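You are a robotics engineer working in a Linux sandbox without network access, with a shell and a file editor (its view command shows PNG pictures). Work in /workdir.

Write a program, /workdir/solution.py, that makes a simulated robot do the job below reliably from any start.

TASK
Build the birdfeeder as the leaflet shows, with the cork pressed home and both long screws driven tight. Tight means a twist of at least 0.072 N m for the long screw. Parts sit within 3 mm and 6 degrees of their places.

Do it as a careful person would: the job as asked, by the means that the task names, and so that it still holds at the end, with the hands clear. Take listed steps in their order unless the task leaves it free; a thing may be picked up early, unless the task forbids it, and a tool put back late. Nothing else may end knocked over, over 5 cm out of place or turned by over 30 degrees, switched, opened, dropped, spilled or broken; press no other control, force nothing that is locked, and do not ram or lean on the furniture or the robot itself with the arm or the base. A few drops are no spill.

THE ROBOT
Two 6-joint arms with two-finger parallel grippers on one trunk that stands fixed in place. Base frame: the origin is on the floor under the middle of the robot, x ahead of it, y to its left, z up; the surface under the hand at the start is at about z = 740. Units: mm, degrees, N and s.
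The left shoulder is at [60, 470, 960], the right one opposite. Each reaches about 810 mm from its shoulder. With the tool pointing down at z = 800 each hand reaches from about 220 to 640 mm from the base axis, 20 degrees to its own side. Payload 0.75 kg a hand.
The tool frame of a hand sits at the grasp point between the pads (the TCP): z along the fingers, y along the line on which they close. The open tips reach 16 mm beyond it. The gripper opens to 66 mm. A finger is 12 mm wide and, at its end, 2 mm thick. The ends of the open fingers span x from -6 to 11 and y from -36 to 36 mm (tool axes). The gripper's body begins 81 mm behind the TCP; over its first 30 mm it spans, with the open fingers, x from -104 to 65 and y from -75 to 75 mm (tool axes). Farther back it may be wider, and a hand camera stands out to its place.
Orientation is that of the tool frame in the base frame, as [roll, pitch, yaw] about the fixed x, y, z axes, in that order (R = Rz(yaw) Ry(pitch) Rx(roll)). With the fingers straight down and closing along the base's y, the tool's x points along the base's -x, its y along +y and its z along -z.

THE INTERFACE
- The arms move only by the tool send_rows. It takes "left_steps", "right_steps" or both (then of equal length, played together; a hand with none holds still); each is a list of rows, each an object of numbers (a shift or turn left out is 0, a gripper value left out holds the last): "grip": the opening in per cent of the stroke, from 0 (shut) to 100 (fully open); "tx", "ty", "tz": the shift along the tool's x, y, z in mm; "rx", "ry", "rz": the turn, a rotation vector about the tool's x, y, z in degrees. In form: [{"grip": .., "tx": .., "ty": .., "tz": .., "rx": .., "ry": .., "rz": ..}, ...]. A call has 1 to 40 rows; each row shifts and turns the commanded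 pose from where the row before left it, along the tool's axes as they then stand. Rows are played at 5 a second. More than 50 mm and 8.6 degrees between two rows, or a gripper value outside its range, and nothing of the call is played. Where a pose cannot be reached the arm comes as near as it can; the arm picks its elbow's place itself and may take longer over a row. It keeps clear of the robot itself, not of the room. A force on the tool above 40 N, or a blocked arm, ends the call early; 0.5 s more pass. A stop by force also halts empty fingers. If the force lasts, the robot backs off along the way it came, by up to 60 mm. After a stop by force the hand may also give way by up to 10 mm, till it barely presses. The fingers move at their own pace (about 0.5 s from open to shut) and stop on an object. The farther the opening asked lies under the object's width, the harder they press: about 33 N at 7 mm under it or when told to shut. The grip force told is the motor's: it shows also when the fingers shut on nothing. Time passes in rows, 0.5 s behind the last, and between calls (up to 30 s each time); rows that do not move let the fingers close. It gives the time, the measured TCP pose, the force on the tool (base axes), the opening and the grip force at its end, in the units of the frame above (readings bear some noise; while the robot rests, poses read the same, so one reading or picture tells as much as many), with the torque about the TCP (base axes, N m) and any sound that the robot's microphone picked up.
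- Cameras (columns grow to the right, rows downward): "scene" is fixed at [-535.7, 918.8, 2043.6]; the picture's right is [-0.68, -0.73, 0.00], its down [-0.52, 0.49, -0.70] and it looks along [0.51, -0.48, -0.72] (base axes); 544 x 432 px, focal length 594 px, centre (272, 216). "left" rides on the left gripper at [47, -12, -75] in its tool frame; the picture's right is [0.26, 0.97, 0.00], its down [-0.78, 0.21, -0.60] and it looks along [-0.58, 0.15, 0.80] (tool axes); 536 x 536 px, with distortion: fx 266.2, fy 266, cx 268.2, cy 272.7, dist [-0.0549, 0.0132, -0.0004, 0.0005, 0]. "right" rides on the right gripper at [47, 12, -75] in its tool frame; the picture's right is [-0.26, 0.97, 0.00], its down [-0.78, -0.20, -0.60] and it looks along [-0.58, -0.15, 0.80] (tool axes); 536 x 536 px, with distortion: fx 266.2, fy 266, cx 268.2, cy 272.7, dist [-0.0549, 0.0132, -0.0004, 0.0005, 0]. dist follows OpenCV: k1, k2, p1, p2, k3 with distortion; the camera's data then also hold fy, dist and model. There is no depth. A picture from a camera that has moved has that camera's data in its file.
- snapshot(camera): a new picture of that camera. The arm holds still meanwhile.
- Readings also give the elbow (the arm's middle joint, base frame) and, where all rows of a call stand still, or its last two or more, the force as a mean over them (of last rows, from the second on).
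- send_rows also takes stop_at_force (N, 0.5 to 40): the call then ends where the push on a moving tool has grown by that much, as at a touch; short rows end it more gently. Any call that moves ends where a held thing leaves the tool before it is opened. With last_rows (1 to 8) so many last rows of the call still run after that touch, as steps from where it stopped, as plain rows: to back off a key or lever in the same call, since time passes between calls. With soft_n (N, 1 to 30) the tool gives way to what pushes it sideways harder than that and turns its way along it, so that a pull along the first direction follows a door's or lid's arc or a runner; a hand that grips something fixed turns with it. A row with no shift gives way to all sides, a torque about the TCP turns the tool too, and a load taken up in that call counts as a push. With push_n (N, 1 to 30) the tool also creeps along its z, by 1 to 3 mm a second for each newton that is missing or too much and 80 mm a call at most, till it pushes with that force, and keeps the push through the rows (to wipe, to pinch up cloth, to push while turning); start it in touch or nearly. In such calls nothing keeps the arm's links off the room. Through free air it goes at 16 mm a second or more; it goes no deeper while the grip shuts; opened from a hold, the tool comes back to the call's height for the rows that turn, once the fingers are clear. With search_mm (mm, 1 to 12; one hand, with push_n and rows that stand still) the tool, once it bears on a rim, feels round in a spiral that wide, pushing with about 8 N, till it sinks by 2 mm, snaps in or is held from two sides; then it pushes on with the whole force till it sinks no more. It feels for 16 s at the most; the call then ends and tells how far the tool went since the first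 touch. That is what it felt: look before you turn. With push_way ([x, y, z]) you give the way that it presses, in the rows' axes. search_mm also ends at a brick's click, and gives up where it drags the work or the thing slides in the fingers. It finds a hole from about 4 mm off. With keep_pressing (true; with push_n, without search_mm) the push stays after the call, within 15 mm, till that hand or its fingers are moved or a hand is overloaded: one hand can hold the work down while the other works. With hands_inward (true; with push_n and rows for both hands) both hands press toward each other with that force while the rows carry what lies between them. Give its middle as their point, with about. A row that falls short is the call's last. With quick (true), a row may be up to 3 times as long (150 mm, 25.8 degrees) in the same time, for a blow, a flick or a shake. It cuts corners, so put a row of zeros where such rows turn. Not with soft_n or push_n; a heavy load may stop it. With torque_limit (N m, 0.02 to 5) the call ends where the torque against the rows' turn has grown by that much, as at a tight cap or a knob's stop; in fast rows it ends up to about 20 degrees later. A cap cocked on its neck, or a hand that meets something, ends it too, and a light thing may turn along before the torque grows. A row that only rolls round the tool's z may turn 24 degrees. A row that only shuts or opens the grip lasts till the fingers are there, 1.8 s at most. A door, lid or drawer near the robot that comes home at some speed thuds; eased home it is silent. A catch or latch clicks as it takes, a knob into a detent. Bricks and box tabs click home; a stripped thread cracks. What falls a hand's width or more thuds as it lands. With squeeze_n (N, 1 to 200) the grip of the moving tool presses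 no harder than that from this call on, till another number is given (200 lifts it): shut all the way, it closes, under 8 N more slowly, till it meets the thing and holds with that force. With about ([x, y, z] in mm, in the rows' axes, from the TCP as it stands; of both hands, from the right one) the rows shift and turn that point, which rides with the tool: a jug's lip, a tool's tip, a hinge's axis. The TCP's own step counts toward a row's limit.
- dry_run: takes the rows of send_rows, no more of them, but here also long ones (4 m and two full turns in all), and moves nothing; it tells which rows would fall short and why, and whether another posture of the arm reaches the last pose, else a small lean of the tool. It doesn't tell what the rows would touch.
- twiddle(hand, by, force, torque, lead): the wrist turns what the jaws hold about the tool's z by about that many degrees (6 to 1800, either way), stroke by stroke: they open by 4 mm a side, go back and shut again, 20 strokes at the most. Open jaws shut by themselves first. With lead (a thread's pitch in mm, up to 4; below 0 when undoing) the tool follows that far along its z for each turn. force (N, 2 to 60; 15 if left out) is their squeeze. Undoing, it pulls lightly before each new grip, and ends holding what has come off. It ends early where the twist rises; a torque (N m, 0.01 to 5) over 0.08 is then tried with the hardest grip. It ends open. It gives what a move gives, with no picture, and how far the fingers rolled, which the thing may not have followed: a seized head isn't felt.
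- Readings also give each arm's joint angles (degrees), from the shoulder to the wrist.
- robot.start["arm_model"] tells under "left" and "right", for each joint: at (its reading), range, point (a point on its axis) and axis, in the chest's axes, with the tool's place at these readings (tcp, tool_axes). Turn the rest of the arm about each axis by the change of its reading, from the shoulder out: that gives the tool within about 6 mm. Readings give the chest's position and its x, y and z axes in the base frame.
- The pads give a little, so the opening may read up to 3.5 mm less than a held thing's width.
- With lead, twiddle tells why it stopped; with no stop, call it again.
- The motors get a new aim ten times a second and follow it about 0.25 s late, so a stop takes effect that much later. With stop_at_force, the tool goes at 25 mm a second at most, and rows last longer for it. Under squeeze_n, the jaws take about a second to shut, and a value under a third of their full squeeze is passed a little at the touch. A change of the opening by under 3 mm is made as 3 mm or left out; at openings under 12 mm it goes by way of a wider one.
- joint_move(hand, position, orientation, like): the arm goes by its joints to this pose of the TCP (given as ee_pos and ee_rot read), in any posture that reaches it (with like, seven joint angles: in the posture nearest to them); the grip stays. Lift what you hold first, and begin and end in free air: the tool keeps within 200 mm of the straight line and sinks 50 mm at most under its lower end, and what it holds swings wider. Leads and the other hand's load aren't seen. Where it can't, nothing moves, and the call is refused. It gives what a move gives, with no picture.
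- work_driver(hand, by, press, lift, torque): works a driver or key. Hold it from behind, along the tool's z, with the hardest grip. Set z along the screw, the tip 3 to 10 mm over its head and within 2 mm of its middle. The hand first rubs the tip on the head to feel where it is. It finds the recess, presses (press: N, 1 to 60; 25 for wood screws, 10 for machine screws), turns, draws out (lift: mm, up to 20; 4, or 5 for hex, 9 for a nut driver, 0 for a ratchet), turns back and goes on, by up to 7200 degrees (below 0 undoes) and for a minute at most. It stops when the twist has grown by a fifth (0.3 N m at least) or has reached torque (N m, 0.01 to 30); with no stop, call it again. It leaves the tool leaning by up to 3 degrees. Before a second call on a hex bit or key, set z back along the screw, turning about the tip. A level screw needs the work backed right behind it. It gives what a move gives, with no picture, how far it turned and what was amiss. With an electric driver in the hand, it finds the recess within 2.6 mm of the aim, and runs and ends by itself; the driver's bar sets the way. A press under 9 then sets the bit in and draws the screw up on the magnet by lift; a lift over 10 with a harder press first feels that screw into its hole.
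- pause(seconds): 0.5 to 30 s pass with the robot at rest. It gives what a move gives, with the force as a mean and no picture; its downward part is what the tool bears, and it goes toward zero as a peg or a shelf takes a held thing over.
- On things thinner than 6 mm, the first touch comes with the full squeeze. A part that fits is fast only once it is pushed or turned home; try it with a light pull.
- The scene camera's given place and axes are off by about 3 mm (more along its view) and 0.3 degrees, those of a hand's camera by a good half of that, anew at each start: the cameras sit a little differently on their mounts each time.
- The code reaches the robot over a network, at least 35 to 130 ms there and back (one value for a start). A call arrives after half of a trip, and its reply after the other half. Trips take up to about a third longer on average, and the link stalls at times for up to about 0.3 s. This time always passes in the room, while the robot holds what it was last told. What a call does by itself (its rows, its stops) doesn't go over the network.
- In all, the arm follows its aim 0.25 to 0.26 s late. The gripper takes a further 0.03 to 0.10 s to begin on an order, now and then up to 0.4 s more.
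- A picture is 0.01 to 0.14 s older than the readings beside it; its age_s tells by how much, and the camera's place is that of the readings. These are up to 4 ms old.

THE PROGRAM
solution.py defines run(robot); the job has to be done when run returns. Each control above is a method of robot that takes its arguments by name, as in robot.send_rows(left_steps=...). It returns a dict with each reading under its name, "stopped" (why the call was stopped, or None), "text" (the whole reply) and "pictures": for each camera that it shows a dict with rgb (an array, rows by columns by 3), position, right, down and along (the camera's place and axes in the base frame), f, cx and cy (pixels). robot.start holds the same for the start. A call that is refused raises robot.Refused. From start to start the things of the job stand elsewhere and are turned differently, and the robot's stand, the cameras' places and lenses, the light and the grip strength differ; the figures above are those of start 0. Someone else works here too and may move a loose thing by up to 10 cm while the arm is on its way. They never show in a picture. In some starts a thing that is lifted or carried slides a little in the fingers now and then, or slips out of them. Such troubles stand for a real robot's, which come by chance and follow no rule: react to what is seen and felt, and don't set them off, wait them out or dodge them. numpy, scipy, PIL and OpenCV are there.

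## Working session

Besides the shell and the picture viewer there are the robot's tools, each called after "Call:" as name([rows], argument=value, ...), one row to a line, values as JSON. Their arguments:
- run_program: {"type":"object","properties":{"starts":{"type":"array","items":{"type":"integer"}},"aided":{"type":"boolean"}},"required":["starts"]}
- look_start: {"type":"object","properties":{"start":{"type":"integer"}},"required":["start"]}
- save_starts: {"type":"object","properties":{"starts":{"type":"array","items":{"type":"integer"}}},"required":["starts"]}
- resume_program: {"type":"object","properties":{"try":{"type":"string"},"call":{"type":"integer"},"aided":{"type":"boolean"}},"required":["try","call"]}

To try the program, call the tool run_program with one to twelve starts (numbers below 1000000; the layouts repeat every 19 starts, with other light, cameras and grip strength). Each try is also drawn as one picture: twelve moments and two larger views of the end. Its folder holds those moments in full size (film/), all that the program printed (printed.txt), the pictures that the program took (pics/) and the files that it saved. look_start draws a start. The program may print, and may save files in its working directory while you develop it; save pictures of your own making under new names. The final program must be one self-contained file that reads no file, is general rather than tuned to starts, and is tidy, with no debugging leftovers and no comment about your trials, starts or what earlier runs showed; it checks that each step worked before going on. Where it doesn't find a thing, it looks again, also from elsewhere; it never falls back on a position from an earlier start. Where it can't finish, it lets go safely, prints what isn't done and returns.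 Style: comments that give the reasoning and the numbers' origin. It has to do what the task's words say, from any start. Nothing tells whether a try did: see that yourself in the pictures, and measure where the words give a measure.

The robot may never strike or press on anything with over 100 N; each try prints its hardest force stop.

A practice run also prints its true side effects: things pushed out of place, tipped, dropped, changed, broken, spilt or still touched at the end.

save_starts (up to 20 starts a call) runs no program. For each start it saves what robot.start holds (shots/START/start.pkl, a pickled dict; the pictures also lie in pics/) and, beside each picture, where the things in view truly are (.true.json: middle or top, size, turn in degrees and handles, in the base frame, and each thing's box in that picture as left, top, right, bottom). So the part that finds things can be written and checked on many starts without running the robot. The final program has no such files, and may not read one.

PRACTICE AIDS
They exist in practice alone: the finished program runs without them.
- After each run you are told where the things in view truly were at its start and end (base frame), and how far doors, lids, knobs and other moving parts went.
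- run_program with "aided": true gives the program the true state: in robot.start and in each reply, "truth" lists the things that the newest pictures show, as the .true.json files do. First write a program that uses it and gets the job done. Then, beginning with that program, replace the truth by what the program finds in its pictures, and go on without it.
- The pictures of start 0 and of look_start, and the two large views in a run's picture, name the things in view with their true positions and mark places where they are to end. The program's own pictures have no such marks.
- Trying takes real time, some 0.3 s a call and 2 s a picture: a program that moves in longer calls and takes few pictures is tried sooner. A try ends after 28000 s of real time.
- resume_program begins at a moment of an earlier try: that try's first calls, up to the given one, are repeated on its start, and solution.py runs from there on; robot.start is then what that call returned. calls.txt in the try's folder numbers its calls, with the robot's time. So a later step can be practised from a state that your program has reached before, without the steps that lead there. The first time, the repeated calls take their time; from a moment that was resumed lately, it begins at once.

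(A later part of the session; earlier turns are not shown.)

```bash
cd /workdir && wc -l src/* && ls dev runs | head -150
```

```text
   103 src/a_geom.py
   145 src/b_shape.py
   143 src/c_parts.py
   255 src/d_arm.py
   231 src/e_view.py
   145 src/f_hand.py
    84 src/g_space.py
   139 src/h_bench.py
   127 src/i_find.py
   202 src/j_survey.py
   205 src/k_plan.py
   359 src/l_moves.py
   381 src/m_job.py
  2519 total
dev:
__pycache__
build.py
c1.py
c2.py
c38.py
c39.py
cal.py
ck.py
eba.py
ed.py
f1.py
f2.py
f3.py
f4.py
f5.py
fake.py
fing.py
harness.py
k0.py
k1.py
k2.py
k3.py
k4.py
k5.py
kin0.py
lag2.py
lag3.py
lag4.py
lagfit.py
lib.py
m0.py
m1.py
m2.py
models.py
ov.py
pba.py
pics.py
plantest.py
prof.py
pt.sh
rect.py
replay.py
rs.py
sol.py
sv.py
t1.py
t2.py
t3.py
t4.py
t5.py
t6.py
t7.py
t8.py
tip.py
tr.py
view0.py
wrap.py
x_drive.py
xlib.py

runs:
002_start1
003_start0
004_start5
005_start6
005_start9
006_start5
007_start6
008_start9
009_start1
010_start1
011_start1
012_start19
012_start20
012_start21
012_start22
012_start23
012_start24
012_start25
012_start26
012_start27
012_start28
013_start20
014_start20
015_start20
016_start20
017_start20
018_start20
019_start20
020_start20
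021_start20
022_start20
023_start20
024_start20
025_start20
026_start20
027_start38
027_start39
027_start41
027_start42
027_start43
027_start44
027_start45
027_start48
027_start49
027_start51
```

```bash
cd /workdir && cat src/a_geom.py src/b_shape.py src/c_parts.py
```

```text
import functools
import itertools
import math

import cv2
import numpy as np
from scipy.spatial import ConvexHull
from scipy.spatial.transform import Rotation

# ----------------------------------------------------------------------------
# Poses: 4 x 4 matrices in mm. A twist is (shift in mm, rotation vector in rad).
# ----------------------------------------------------------------------------
DEG = math.pi / 180
EX, EY, EZ = np.eye(3)


def turn(axis, degrees):
    return cv2.Rodrigues(np.asarray(axis, float) * degrees * DEG)[0]


def pose(at=(0, 0, 0), axes=None):
    result = np.eye(4)
    result[:3, 3] = at
    if axes is not None:
        result[:3, :3] = axes
    return result


def flat(x, y, z, yaw=0.0):
    """An upright pose."""
    return pose((x, y, z), turn(EZ, yaw))


def inv(T):
    return pose(-T[:3, :3].T @ T[:3, 3], T[:3, :3].T)


def apply(T, points):
    return np.asarray(points, float) @ T[:3, :3].T + T[:3, 3]


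def shifted(T, by):
    return pose(T[:3, 3] + by, T[:3, :3])


def from_twist(twist):
    twist = np.asarray(twist, float)
    return pose(twist[:3], cv2.Rodrigues(twist[3:].copy())[0])


def to_twist(T):
    R = T[:3, :3]
    axis = np.array([R[2, 1] - R[1, 2], R[0, 2] - R[2, 0], R[1, 0] - R[0, 1]]) / 2
    sin, cos = np.linalg.norm(axis), (np.trace(R) - 1) / 2
    if cos < -0.9:
        return np.r_[T[:3, 3], Rotation.from_matrix(R).as_rotvec()]
    return np.concatenate([T[:3, 3], axis * math.atan2(sin, cos) / max(sin, 1e-12)])


def skew(v):
    return np.array([[0, -v[2], v[1]], [v[2], 0, -v[0]], [-v[1], v[0], 0]])


def adjoint(T):
    """Carries a twist in T's own frame over to the frame that T is given in."""
    A = np.zeros((6, 6))
    A[:3, :3] = A[3:, 3:] = T[:3, :3]
    A[:3, 3:] = skew(T[:3, 3]) @ T[:3, :3]
    return A


def unit(v):
    v = np.asarray(v, float)
    return v / np.maximum(np.linalg.norm(v, axis=-1, keepdims=True), 1e-9)


def wrap(degrees, period=360.0):
    return (degrees + period / 2) % period - period / 2


def heading(v):
    return math.degrees(math.atan2(v[1], v[0]))


def yaw_of(T):
    return heading(T[:3, 0])


def angle_between(a, b):
    return math.degrees(math.acos(np.clip(unit(a) @ unit(b), -1, 1)))


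def spread(mm, degrees):
    """Six standard deviations of a twist."""
    return np.r_[np.broadcast_to(mm, 3), np.broadcast_to(degrees, 3) * DEG]




def scatter_about(frame, deviations):
    """The covariance of a twist that has these deviations at the frame's origin and along its axes."""
    A = adjoint(frame)
    return A @ np.diag(np.square(deviations)) @ A.T
# ----------------------------------------------------------------------------
# Shapes: convex prisms, whose creases a picture shows as edges.
# ----------------------------------------------------------------------------
class Prism:
    """A convex outline drawn out along an axis; the outline's coordinates are the two next axes."""

    def __init__(self, outline, axis, low, high, sharp=True):
        outline = np.asarray(outline, float)
        n = len(outline)
        self.sharp = sharp
        self.corners = np.roll(np.vstack([np.c_[np.full(n, end), outline] for end in (low, high)]), axis, 1)
        side = np.roll(outline, -1, 0) - outline
        out = unit(np.c_[side[:, 1], -side[:, 0]])
        out *= np.sign(out[0] @ (outline[0] - outline.mean(0)))
        up = math.copysign(1, high - low)
        self.normals = np.roll(np.vstack([np.c_[np.zeros(n), out], [-up, 0, 0], [up, 0, 0]]), axis, 1)
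        self.offsets = (self.normals @ self.corners.T).max(1)
        # Each crease: its two corners and its two faces.
        self.creases = [c for i in range(n) for c in (
            (i, (i + 1) % n, i, n), (n + i, n + (i + 1) % n, i, n + 1), (i, n + i, i, (i - 1) % n))]


class Hull:
    """The convex hull of some points; it hides and obstructs, but is never looked for."""
    sharp = False

    def __init__(self, points):
        self.corners = np.array(points, float)
        hull = ConvexHull(self.corners)
        planes = np.unique(hull.equations.round(4), axis=0)
        self.normals, self.offsets = planes[:, :3], -planes[:, 3]
        self.creases = {tuple(sorted(pair)) for face in hull.simplices for pair in itertools.combinations(face, 2)}


def box(x0, x1, y0, y1, z0, z1, sharp=True):
    return Prism([(x0, y0), (x1, y0), (x1, y1), (x0, y1)], 2, z0, z1, sharp)


def drum(radius, axis, low, high, centre=(0, 0)):
    """A cylinder; its edges are given as rings and rods."""
    a = np.arange(12) * math.pi / 6
    return Prism(0.98 * radius * np.c_[np.cos(a), np.sin(a)] + centre, axis, low, high, sharp=False)


class Shape:
    """rings: (centre, normal of the face, radius, is a hole).
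    rods: (end, end, radius, radius) and, for a rounded edge, the way that it faces.
    lines: (end, end, normal, normal) for edges that no prism has."""

    def __init__(self, prisms, rings=(), rods=(), lines=(), step=3.0, skip=None):
        self.prisms, self.rings, self.rods, self.step = prisms, rings, rods, step
        self.corners = np.vstack([p.corners for p in prisms])
        self.middle = (self.corners.min(0) + self.corners.max(0)) / 2
        self.half = np.ptp(self.corners, axis=0) / 2
        self.radius = np.linalg.norm(self.corners - self.middle, axis=1).max()
        wire = np.vstack([np.linspace(a, b, 2 + int(np.linalg.norm(b - a) / max(step, 5)))
                          for p in prisms for a, b in (p.corners[list(c[:2])] for c in p.creases)])
        self.wire = wire[np.unique(np.rint(wire / 2), axis=0, return_index=True)[1]]
        most = max(len(p.offsets) for p in prisms)
        self.normals = np.array([np.resize(p.normals, (most, 3)) for p in prisms])
        self.offsets = np.array([np.resize(p.offsets, most) for p in prisms])
        self.lines = [(p.corners[a], p.corners[b], p.normals[f], p.normals[g])
                      for p in prisms if p.sharp for a, b, f, g in p.creases]
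        own = len(self.lines)
        self.lines += [tuple(np.array(line, float)) for line in lines]
        rows = []
        for k, (a, b, n1, n2) in enumerate(self.lines):
            length = np.linalg.norm(b - a)
            count = max(1, round((length - 2) / step))
            for t in (1 + (np.arange(count) + 0.5) / count * (length - 2)) / length:
                rows.append(np.r_[a + t * (b - a), (b - a) / length, n1, n2, k, t])
        for k, (centre, normal, radius, hole) in enumerate(rings, len(self.lines)):
            u = unit(np.cross(normal, EX if abs(normal[0]) < 0.9 else EY))
            v = np.cross(normal, u)
            for t in np.linspace(0, 2 * math.pi, max(12, int(2 * math.pi * radius / step)), endpoint=False):
                out = u * math.cos(t) + v * math.sin(t)
                rows.append(np.r_[centre + radius * out, np.cross(normal, out), normal, normal if hole else out, k, t])
        rows = np.array(rows).reshape(-1, 14)
        point, n1, n2 = rows[:, :3], rows[:, 6:9], rows[:, 9:12]
        # Where prisms abut there is no crease: the space just outside a face is then filled.
        buried = np.zeros(len(rows), bool)
        for a, b in ((n1, n2), (n2, n1)):
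            buried |= self.distance(point + 0.3 * a - 0.3 * unit(b - a * (a * b).sum(1, keepdims=True))) < 0
        buried &= rows[:, 12] < own
        if skip:
            buried |= skip(*point.T)
        self.samples = rows[~buried]

    def distance(self, points):
        """How far the points lie outside the shape at least; below zero inside."""
        beyond = self.normals.reshape(-1, 3) @ points.T - self.offsets.reshape(-1, 1)
        return beyond.reshape(self.offsets.shape + (-1,)).max(1).min(0)

    def near(self, points, reach):
        return points[(np.abs(points - self.middle) < self.half + reach).all(1)]

    def hides(self, eye, points, margin=-0.15):
        """Which points the shape, grown by the margin, hides from the eye; all in the shape's frame."""
        sight = points - eye
        closest = np.clip(sight @ (self.middle - eye) / (sight * sight).sum(1), 0, 1)
        hidden = np.linalg.norm(eye + closest[:, None] * sight - self.middle, axis=1) < self.radius + 1
        if hidden.any():
            room = (self.offsets + margin - self.normals @ eye).astype(np.float32)[..., None]
            rate = self.normals.astype(np.float32) @ sight[hidden].T.astype(np.float32)
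            with np.errstate(divide='ignore', invalid='ignore'):
                t = room / rate
            enter = np.where(rate < 0, t, 0).max(1)
            leave = np.where(rate >= 0, t, 1).min(1)
            hidden[hidden] = (np.maximum(enter, 0) < np.minimum(leave, 1)).any(0)
        return hidden

    def edges(self, eye):
        """Edge samples facing the eye, as rows of point, tangent, two normals, line number, parameter."""
        rows = self.samples
        sight = unit(eye - rows[:, :3])
        facing = np.maximum((sight * rows[:, 6:9]).sum(1), (sight * rows[:, 9:12]).sum(1))
        found = [rows[facing > 0.05]]
        for k, (a, b, ra, rb, *faces) in enumerate(self.rods):
            a, b = np.array(a, float), np.array(b, float)
            count = max(2, round(np.linalg.norm(b - a) / self.step))
            t = ((np.arange(count) + 0.5) / count)[:, None]
            axis, radius = unit(b - a), ra + t * (rb - ra)
            toward = eye - a - ((eye - a) @ axis) * axis
            # The outline is where the surface's normal stands square to the line of sight.
            cos = (ra + (rb - ra) * ((eye - a) @ axis) / np.linalg.norm(b - a)) / (np.linalg.norm(toward) + 1e-6)
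            if abs(cos) < 0.9:
                for side in (-1, 1):
                    out = cos * unit(toward) + side * math.sqrt(1 - cos ** 2) * np.cross(axis, unit(toward))
                    if faces and out @ unit(faces[0]) < math.sqrt(0.5):
                        continue
                    fixed = np.r_[unit(b - a + (rb - ra) * out), out, out, -1 - 2 * k - (side > 0)]
                    found.append(np.c_[a + t * (b - a) + radius * out, np.tile(fixed, (count, 1)), t])
        return np.vstack(found)


def gap(a, Ta, b, Tb, enough=25.0):
    """The room between two shapes, up to enough. Two convex bodies meet with an edge in the other."""
    between = inv(Ta) @ Tb
    if np.linalg.norm(apply(between, b.middle) - a.middle) > a.radius + b.radius + enough:
        return enough
    for shape, other, T in ((a, b, between), (b, a, inv(between))):
        points = shape.near(apply(T, other.wire), max(enough, 0))
        if len(points):
            enough = min(enough, shape.distance(points).min())
    return enough


# ----------------------------------------------------------------------------
# The kit. Sizes are in mm, measured in close pictures of the parts. A thing's frame lies in the
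# middle of its underside as it stands, with x along the feeder's ridge (a perch's: on its axis).
# ----------------------------------------------------------------------------
TABLE = 740.0
SIGNS = (-1, 1)
FLOOR = 16.0                     # the tray's floor
GABLE_X = 75.0                   # gables and screws stand this far from the middle
GABLE_HEIGHT = 100.0
RIDGE = FLOOR + GABLE_HEIGHT + 18.2   # the top of the roof's ridge board
FOOT = 2.2                       # the hanger's foot
SCREW_LENGTH, SCREW_HEAD = 132.0, 4.0
THREAD = FLOOR + SCREW_LENGTH - SCREW_HEAD - RIDGE - FOOT   # a screw stands on the floor and is driven this far


def on_table(x, y, z):
    """Edges on the table are lost in their own shadow."""
    return z < 0.5


def base_shape():
    prisms = [box(-110, 110, -75, 75, 0, FLOOR)]
    for s in SIGNS:
        prisms += [box(-110, 110, s * 67, s * 75, FLOOR, 28), box(s * 102, s * 110, -67, 67, FLOOR, 28),
                   box(s * 59.5, s * 65.5, -56.5, 56.5, FLOOR, 25), box(s * 84.5, s * 90.5, -56.5, 56.5, FLOOR, 25),
                   box(-59.5, 59.5, s * 20.8, s * 25.2, FLOOR, 21)]
        for t in SIGNS:
            prisms += [box(s * 65.5, s * 84.5, t * 50.5, t * 56.5, FLOOR, 25), box(s * 86, s * 110, t * 75, t * 107.3, 0, 10),
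                       box(s * 86, s * 110, t * 80.7, t * 87.5, 10, 20), box(s * 86, s * 110, t * 100.5, t * 107.3, 10, 20),
                       box(s * 103, s * 110, t * 87.5, t * 100.5, 10, 20)]
    return Shape(prisms, [((s * GABLE_X, 0, FLOOR), EZ, 2.7, True) for s in SIGNS], skip=on_table)


def gable_shape():
    """The grooves, 4.4 wide and 6 deep, are in the +x face."""
    def outline(*ys):
        return [(ys[-1], 0), (ys[0], 0)] + [(y, min(100, 100 - 0.462 * (abs(y) - 22))) for y in ys]

    prisms = [Prism(outline(-50, -22, 22, 50), 0, -9, 3), Prism(outline(-34, -22, 22, 34), 0, 3, 9)]
    for s in SIGNS:
        prisms += [Prism(outline(s * 38.4, s * 50), 0, 3, 9), box(3, 9, s * 34, s * 38.4, 0, 22.5)]
    return Shape(prisms, [((0, 0, 100), EZ, 3.35, True)], step=2.5)


def roof_shape():
    prisms = [box(-110, 110, -22, 22, 24.2, 42)]
    prisms += [Prism([(s * 22, 24.2), (s * 73.9, 0), (s * 74, 6.7), (s * 22, 31.1)], 0, -110, 110) for s in SIGNS]
    return Shape(prisms, [((x, 0, 42), EZ, r, True) for x, r in ((-GABLE_X, 3.7), (0, 13.5), (GABLE_X, 3.7))])


def hanger_shape():
    prisms, rings = [box(-60.4, 60.4, -11.9, 11.9, 35.6, 37.6), drum(12.5, 1, -2.4, 2.4, (49.7, 0))], []
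    for s in SIGNS:
        prisms += [box(s * 60.4, s * 62.4, -11.9, 11.9, 0, 37.6), box(s * 62.4, s * 88, -11.9, 11.9, 0, FOOT)]
        rings += [((s * GABLE_X, 0, FOOT), EZ, 3.5, True), ((0, s * 2.4, 49.7), s * EY, 12.5, False),
                  ((0, s * 2.4, 49.7), s * EY, 7.9, True)]
    return Shape(prisms, rings, step=2)


def driver_shape():
    """From the bit's tip up: shaft, nose with the way bar, rounded body with a black pad on each x face."""
    c, r = 14.8, 6.2
    prisms = [Prism([(20.7, c), (c, 20.7), (-c, 20.7), (-20.7, c), (-20.7, -c), (-c, -20.7), (c, -20.7), (20.7, -c)],
                    2, 113, 219.5, False),
              drum(14, 2, 90, 113), drum(3, 2, 0, 90), box(-4.5, 4.5, -24, 24, 91, 102, False)]
    rods, lines = [((0, 0, 96), (0, 0, 112), 14.1, 14.1), ((0, 0, 20), (0, 0, 84), 3.1, 3.1)], []
    for s, t in itertools.product(SIGNS, SIGNS):
        z = 166.2 + t * (53.8 - r)
        rods += [((s * c, t * c, 112.4 + r), (s * c, t * c, 220 - r), r, r, (s, t, 0)),
                 ((s * c, -c, z), (s * c, c, z), r, r, (s, 0, t)), ((-c, s * c, z), (c, s * c, z), r, r, (0, s, t))]
        lines += [((s * 21, t * 13.6, 126.2), (s * 21, t * 13.6, 190.5), s * EX, s * EX),
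                  ((s * 21, -13.6, 158.3 + t * 32.2), (s * 21, 13.6, 158.3 + t * 32.2), s * EX, s * EX)]
    return Shape(prisms, (), rods, lines, step=2.5)


def pane_rack_shape():
    rails = [box(-84.8, 84.8, s * 30 + t * 2.4, s * 30 + t * 10, 7.6, 27.8) for s in SIGNS for t in SIGNS]
    return Shape([box(-84.8, 84.8, -49.7, 49.7, 0, 7.6)] + rails, skip=on_table)


def perch_rack_shape():
    prisms = [box(-62.3, 62.3, -5.8, 5.8, 0, 4.8)]
    for s in SIGNS:
        prisms += [box(s * 62.3, s * 78, -45, 45, 0, 9.7)]
        prisms += [box(s * 62.3, s * 78, c + t * 7.2, c + t * 11.6, 9.7, 15.7) for c in (-28.2, 28.2) for t in SIGNS]
    return Shape(prisms, skip=on_table)


class Kind:
    """colour: its class in View.colours. least: the support below which a fit is taken for chance, some 0.7
    of what a right one has. mass: kg, from its volume. symmetry: the turn about z that leaves it the same.
    lift: how far it must rise to come clear of a rack. entry: how deep it goes into its seat.
    rests: the poses in which it is found on the table."""

    def __init__(self, name, shape, colour, least, mass=0.0, symmetry=180, lift=25, entry=0, rests=(np.eye(4),)):
        self.name, self.shape, self.colour, self.least, self.mass = name, shape, colour, least, mass
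        self.symmetry, self.lift, self.entry, self.rests = symmetry, lift, entry, rests


BASE = Kind('base', base_shape(), 'wood', 0.45, 0.35)
WEDGE = Kind('wedge', Shape([Prism([(-20, 0), (20, 0), (20, 12.7), (0, 31.8), (-20, 12.7)], 0, -59, 59)], step=2),
             'wood', 0.2, 0.05, entry=9)
PERCH = Kind('perch', Shape([drum(6, 0, -102, 102)], [((s * 102, 0, 0), s * EX, 6, False) for s in SIGNS],
                            [((-102, 0, 0), (102, 0, 0), 6, 6)], step=2),
             'pale', 0.28, 0.015, entry=10, rests=(pose((0, 0, 6)), pose((0, 0, 15.7))))
GABLE = Kind('gable', gable_shape(), 'wood', 0.3, 0.09, symmetry=360, entry=9)
PANE = Kind('pane', Shape([box(-71.4, 71.4, -1.5, 1.5, 0, 68)], step=2.5,
                          skip=lambda x, y, z: (np.abs(x) > 68) & (np.abs(z - 34) > 31)),
            'grey', 0.22, 0.035, lift=32, entry=72)
ROOF = Kind('roof', roof_shape(), 'green', 0.4, 0.2, entry=6)
CORK = Kind('cork', Shape([drum(17, 2, 12, 23.3), drum(11.3, 2, 0, 12)],
                          [((0, 0, 23.2), EZ, 16.9, False), ((0, 0, 12.3), -EZ, 16.9, False)],
                          [((0, 0, 13), (0, 0, 22), 17, 17)], step=1.5), 'pale', 0.28, 0.005, symmetry=15, entry=12)
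HANGER = Kind('hanger', hanger_shape(), 'grey', 0.25, 0.1)
SCREW = Kind('screw', Shape([drum(2, 2, 0, 128), drum(4.5, 2, 128, 132)],
                            [((0, 0, 131.8), EZ, 4.4, False), ((0, 0, 128), -EZ, 4.4, False), ((0, 0, 0.5), -EZ, 2.1, False)],
                            [((0, 0, 2), (0, 0, 127), 2.35, 2.35), ((0, 0, 128), (0, 0, 132), 4.5, 4.5)], step=2),
             'grey', 0.18, 0.013, symmetry=15, lift=68, entry=RIDGE + FOOT - FLOOR)
DRIVER = Kind('driver', driver_shape(), 'red', 0.18, 0.3, lift=78, rests=(pose((0, 0, 6)),))
PANE_RACK = Kind('pane rack', pane_rack_shape(), 'pale', 0.33)
PERCH_RACK = Kind('perch rack', perch_rack_shape(), 'pale', 0.3)
SCREW_BLOCK = Kind('screw block', Shape([box(-46, 46, -20.3, 20.3, 0, 62)], skip=on_table), 'pale', 0.3)
DRIVER_BLOCK = Kind('driver block', Shape([box(-96, 96, -32, 32, 0, 70)],
                                          [((s * 41.5, 0, 70), EZ, 4, True) for s in SIGNS], skip=on_table), 'pale', 0.3)
HAND_DRIVER = Kind('hand driver', Shape([drum(18, 2, 90, 197), drum(3, 2, 70, 90)]), 'pale', 1.0)
LEAFLET = Kind('leaflet', Shape([Prism([(-96, 0), (96, 0), (57, 265)], 0, -210, 210, False)], step=6,
                                lines=[((s * 211, -93, 5), (s * 211, 55, 261), (0, -0.87, 0.5), s * EX) for s in SIGNS]
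                                + [((-211, -93.5, 4.5), (211, -93.5, 4.5), (0, -0.87, 0.5), (0, -0.87, 0.5))]),
               'grey', 0.3, symmetry=360)

# Where the leaflet puts each part, in the base's frame.
SEATS = {
    WEDGE: [flat(0, 0, FLOOR)],
    PERCH: [flat(0, s * 94, 16) for s in SIGNS],
    GABLE: [flat(-GABLE_X, 0, FLOOR), flat(GABLE_X, 0, FLOOR, 180)],
    PANE: [flat(0, 36.2, FLOOR + 22.5), flat(0, -36.2, FLOOR + 22.5, 180)],
    ROOF: [flat(0, 0, RIDGE - 42)],
    CORK: [flat(0, 0, RIDGE - 12)],
    HANGER: [flat(0, 0, RIDGE)],
    SCREW: [flat(s * GABLE_X, 0, FLOOR) for s in SIGNS],
}
```

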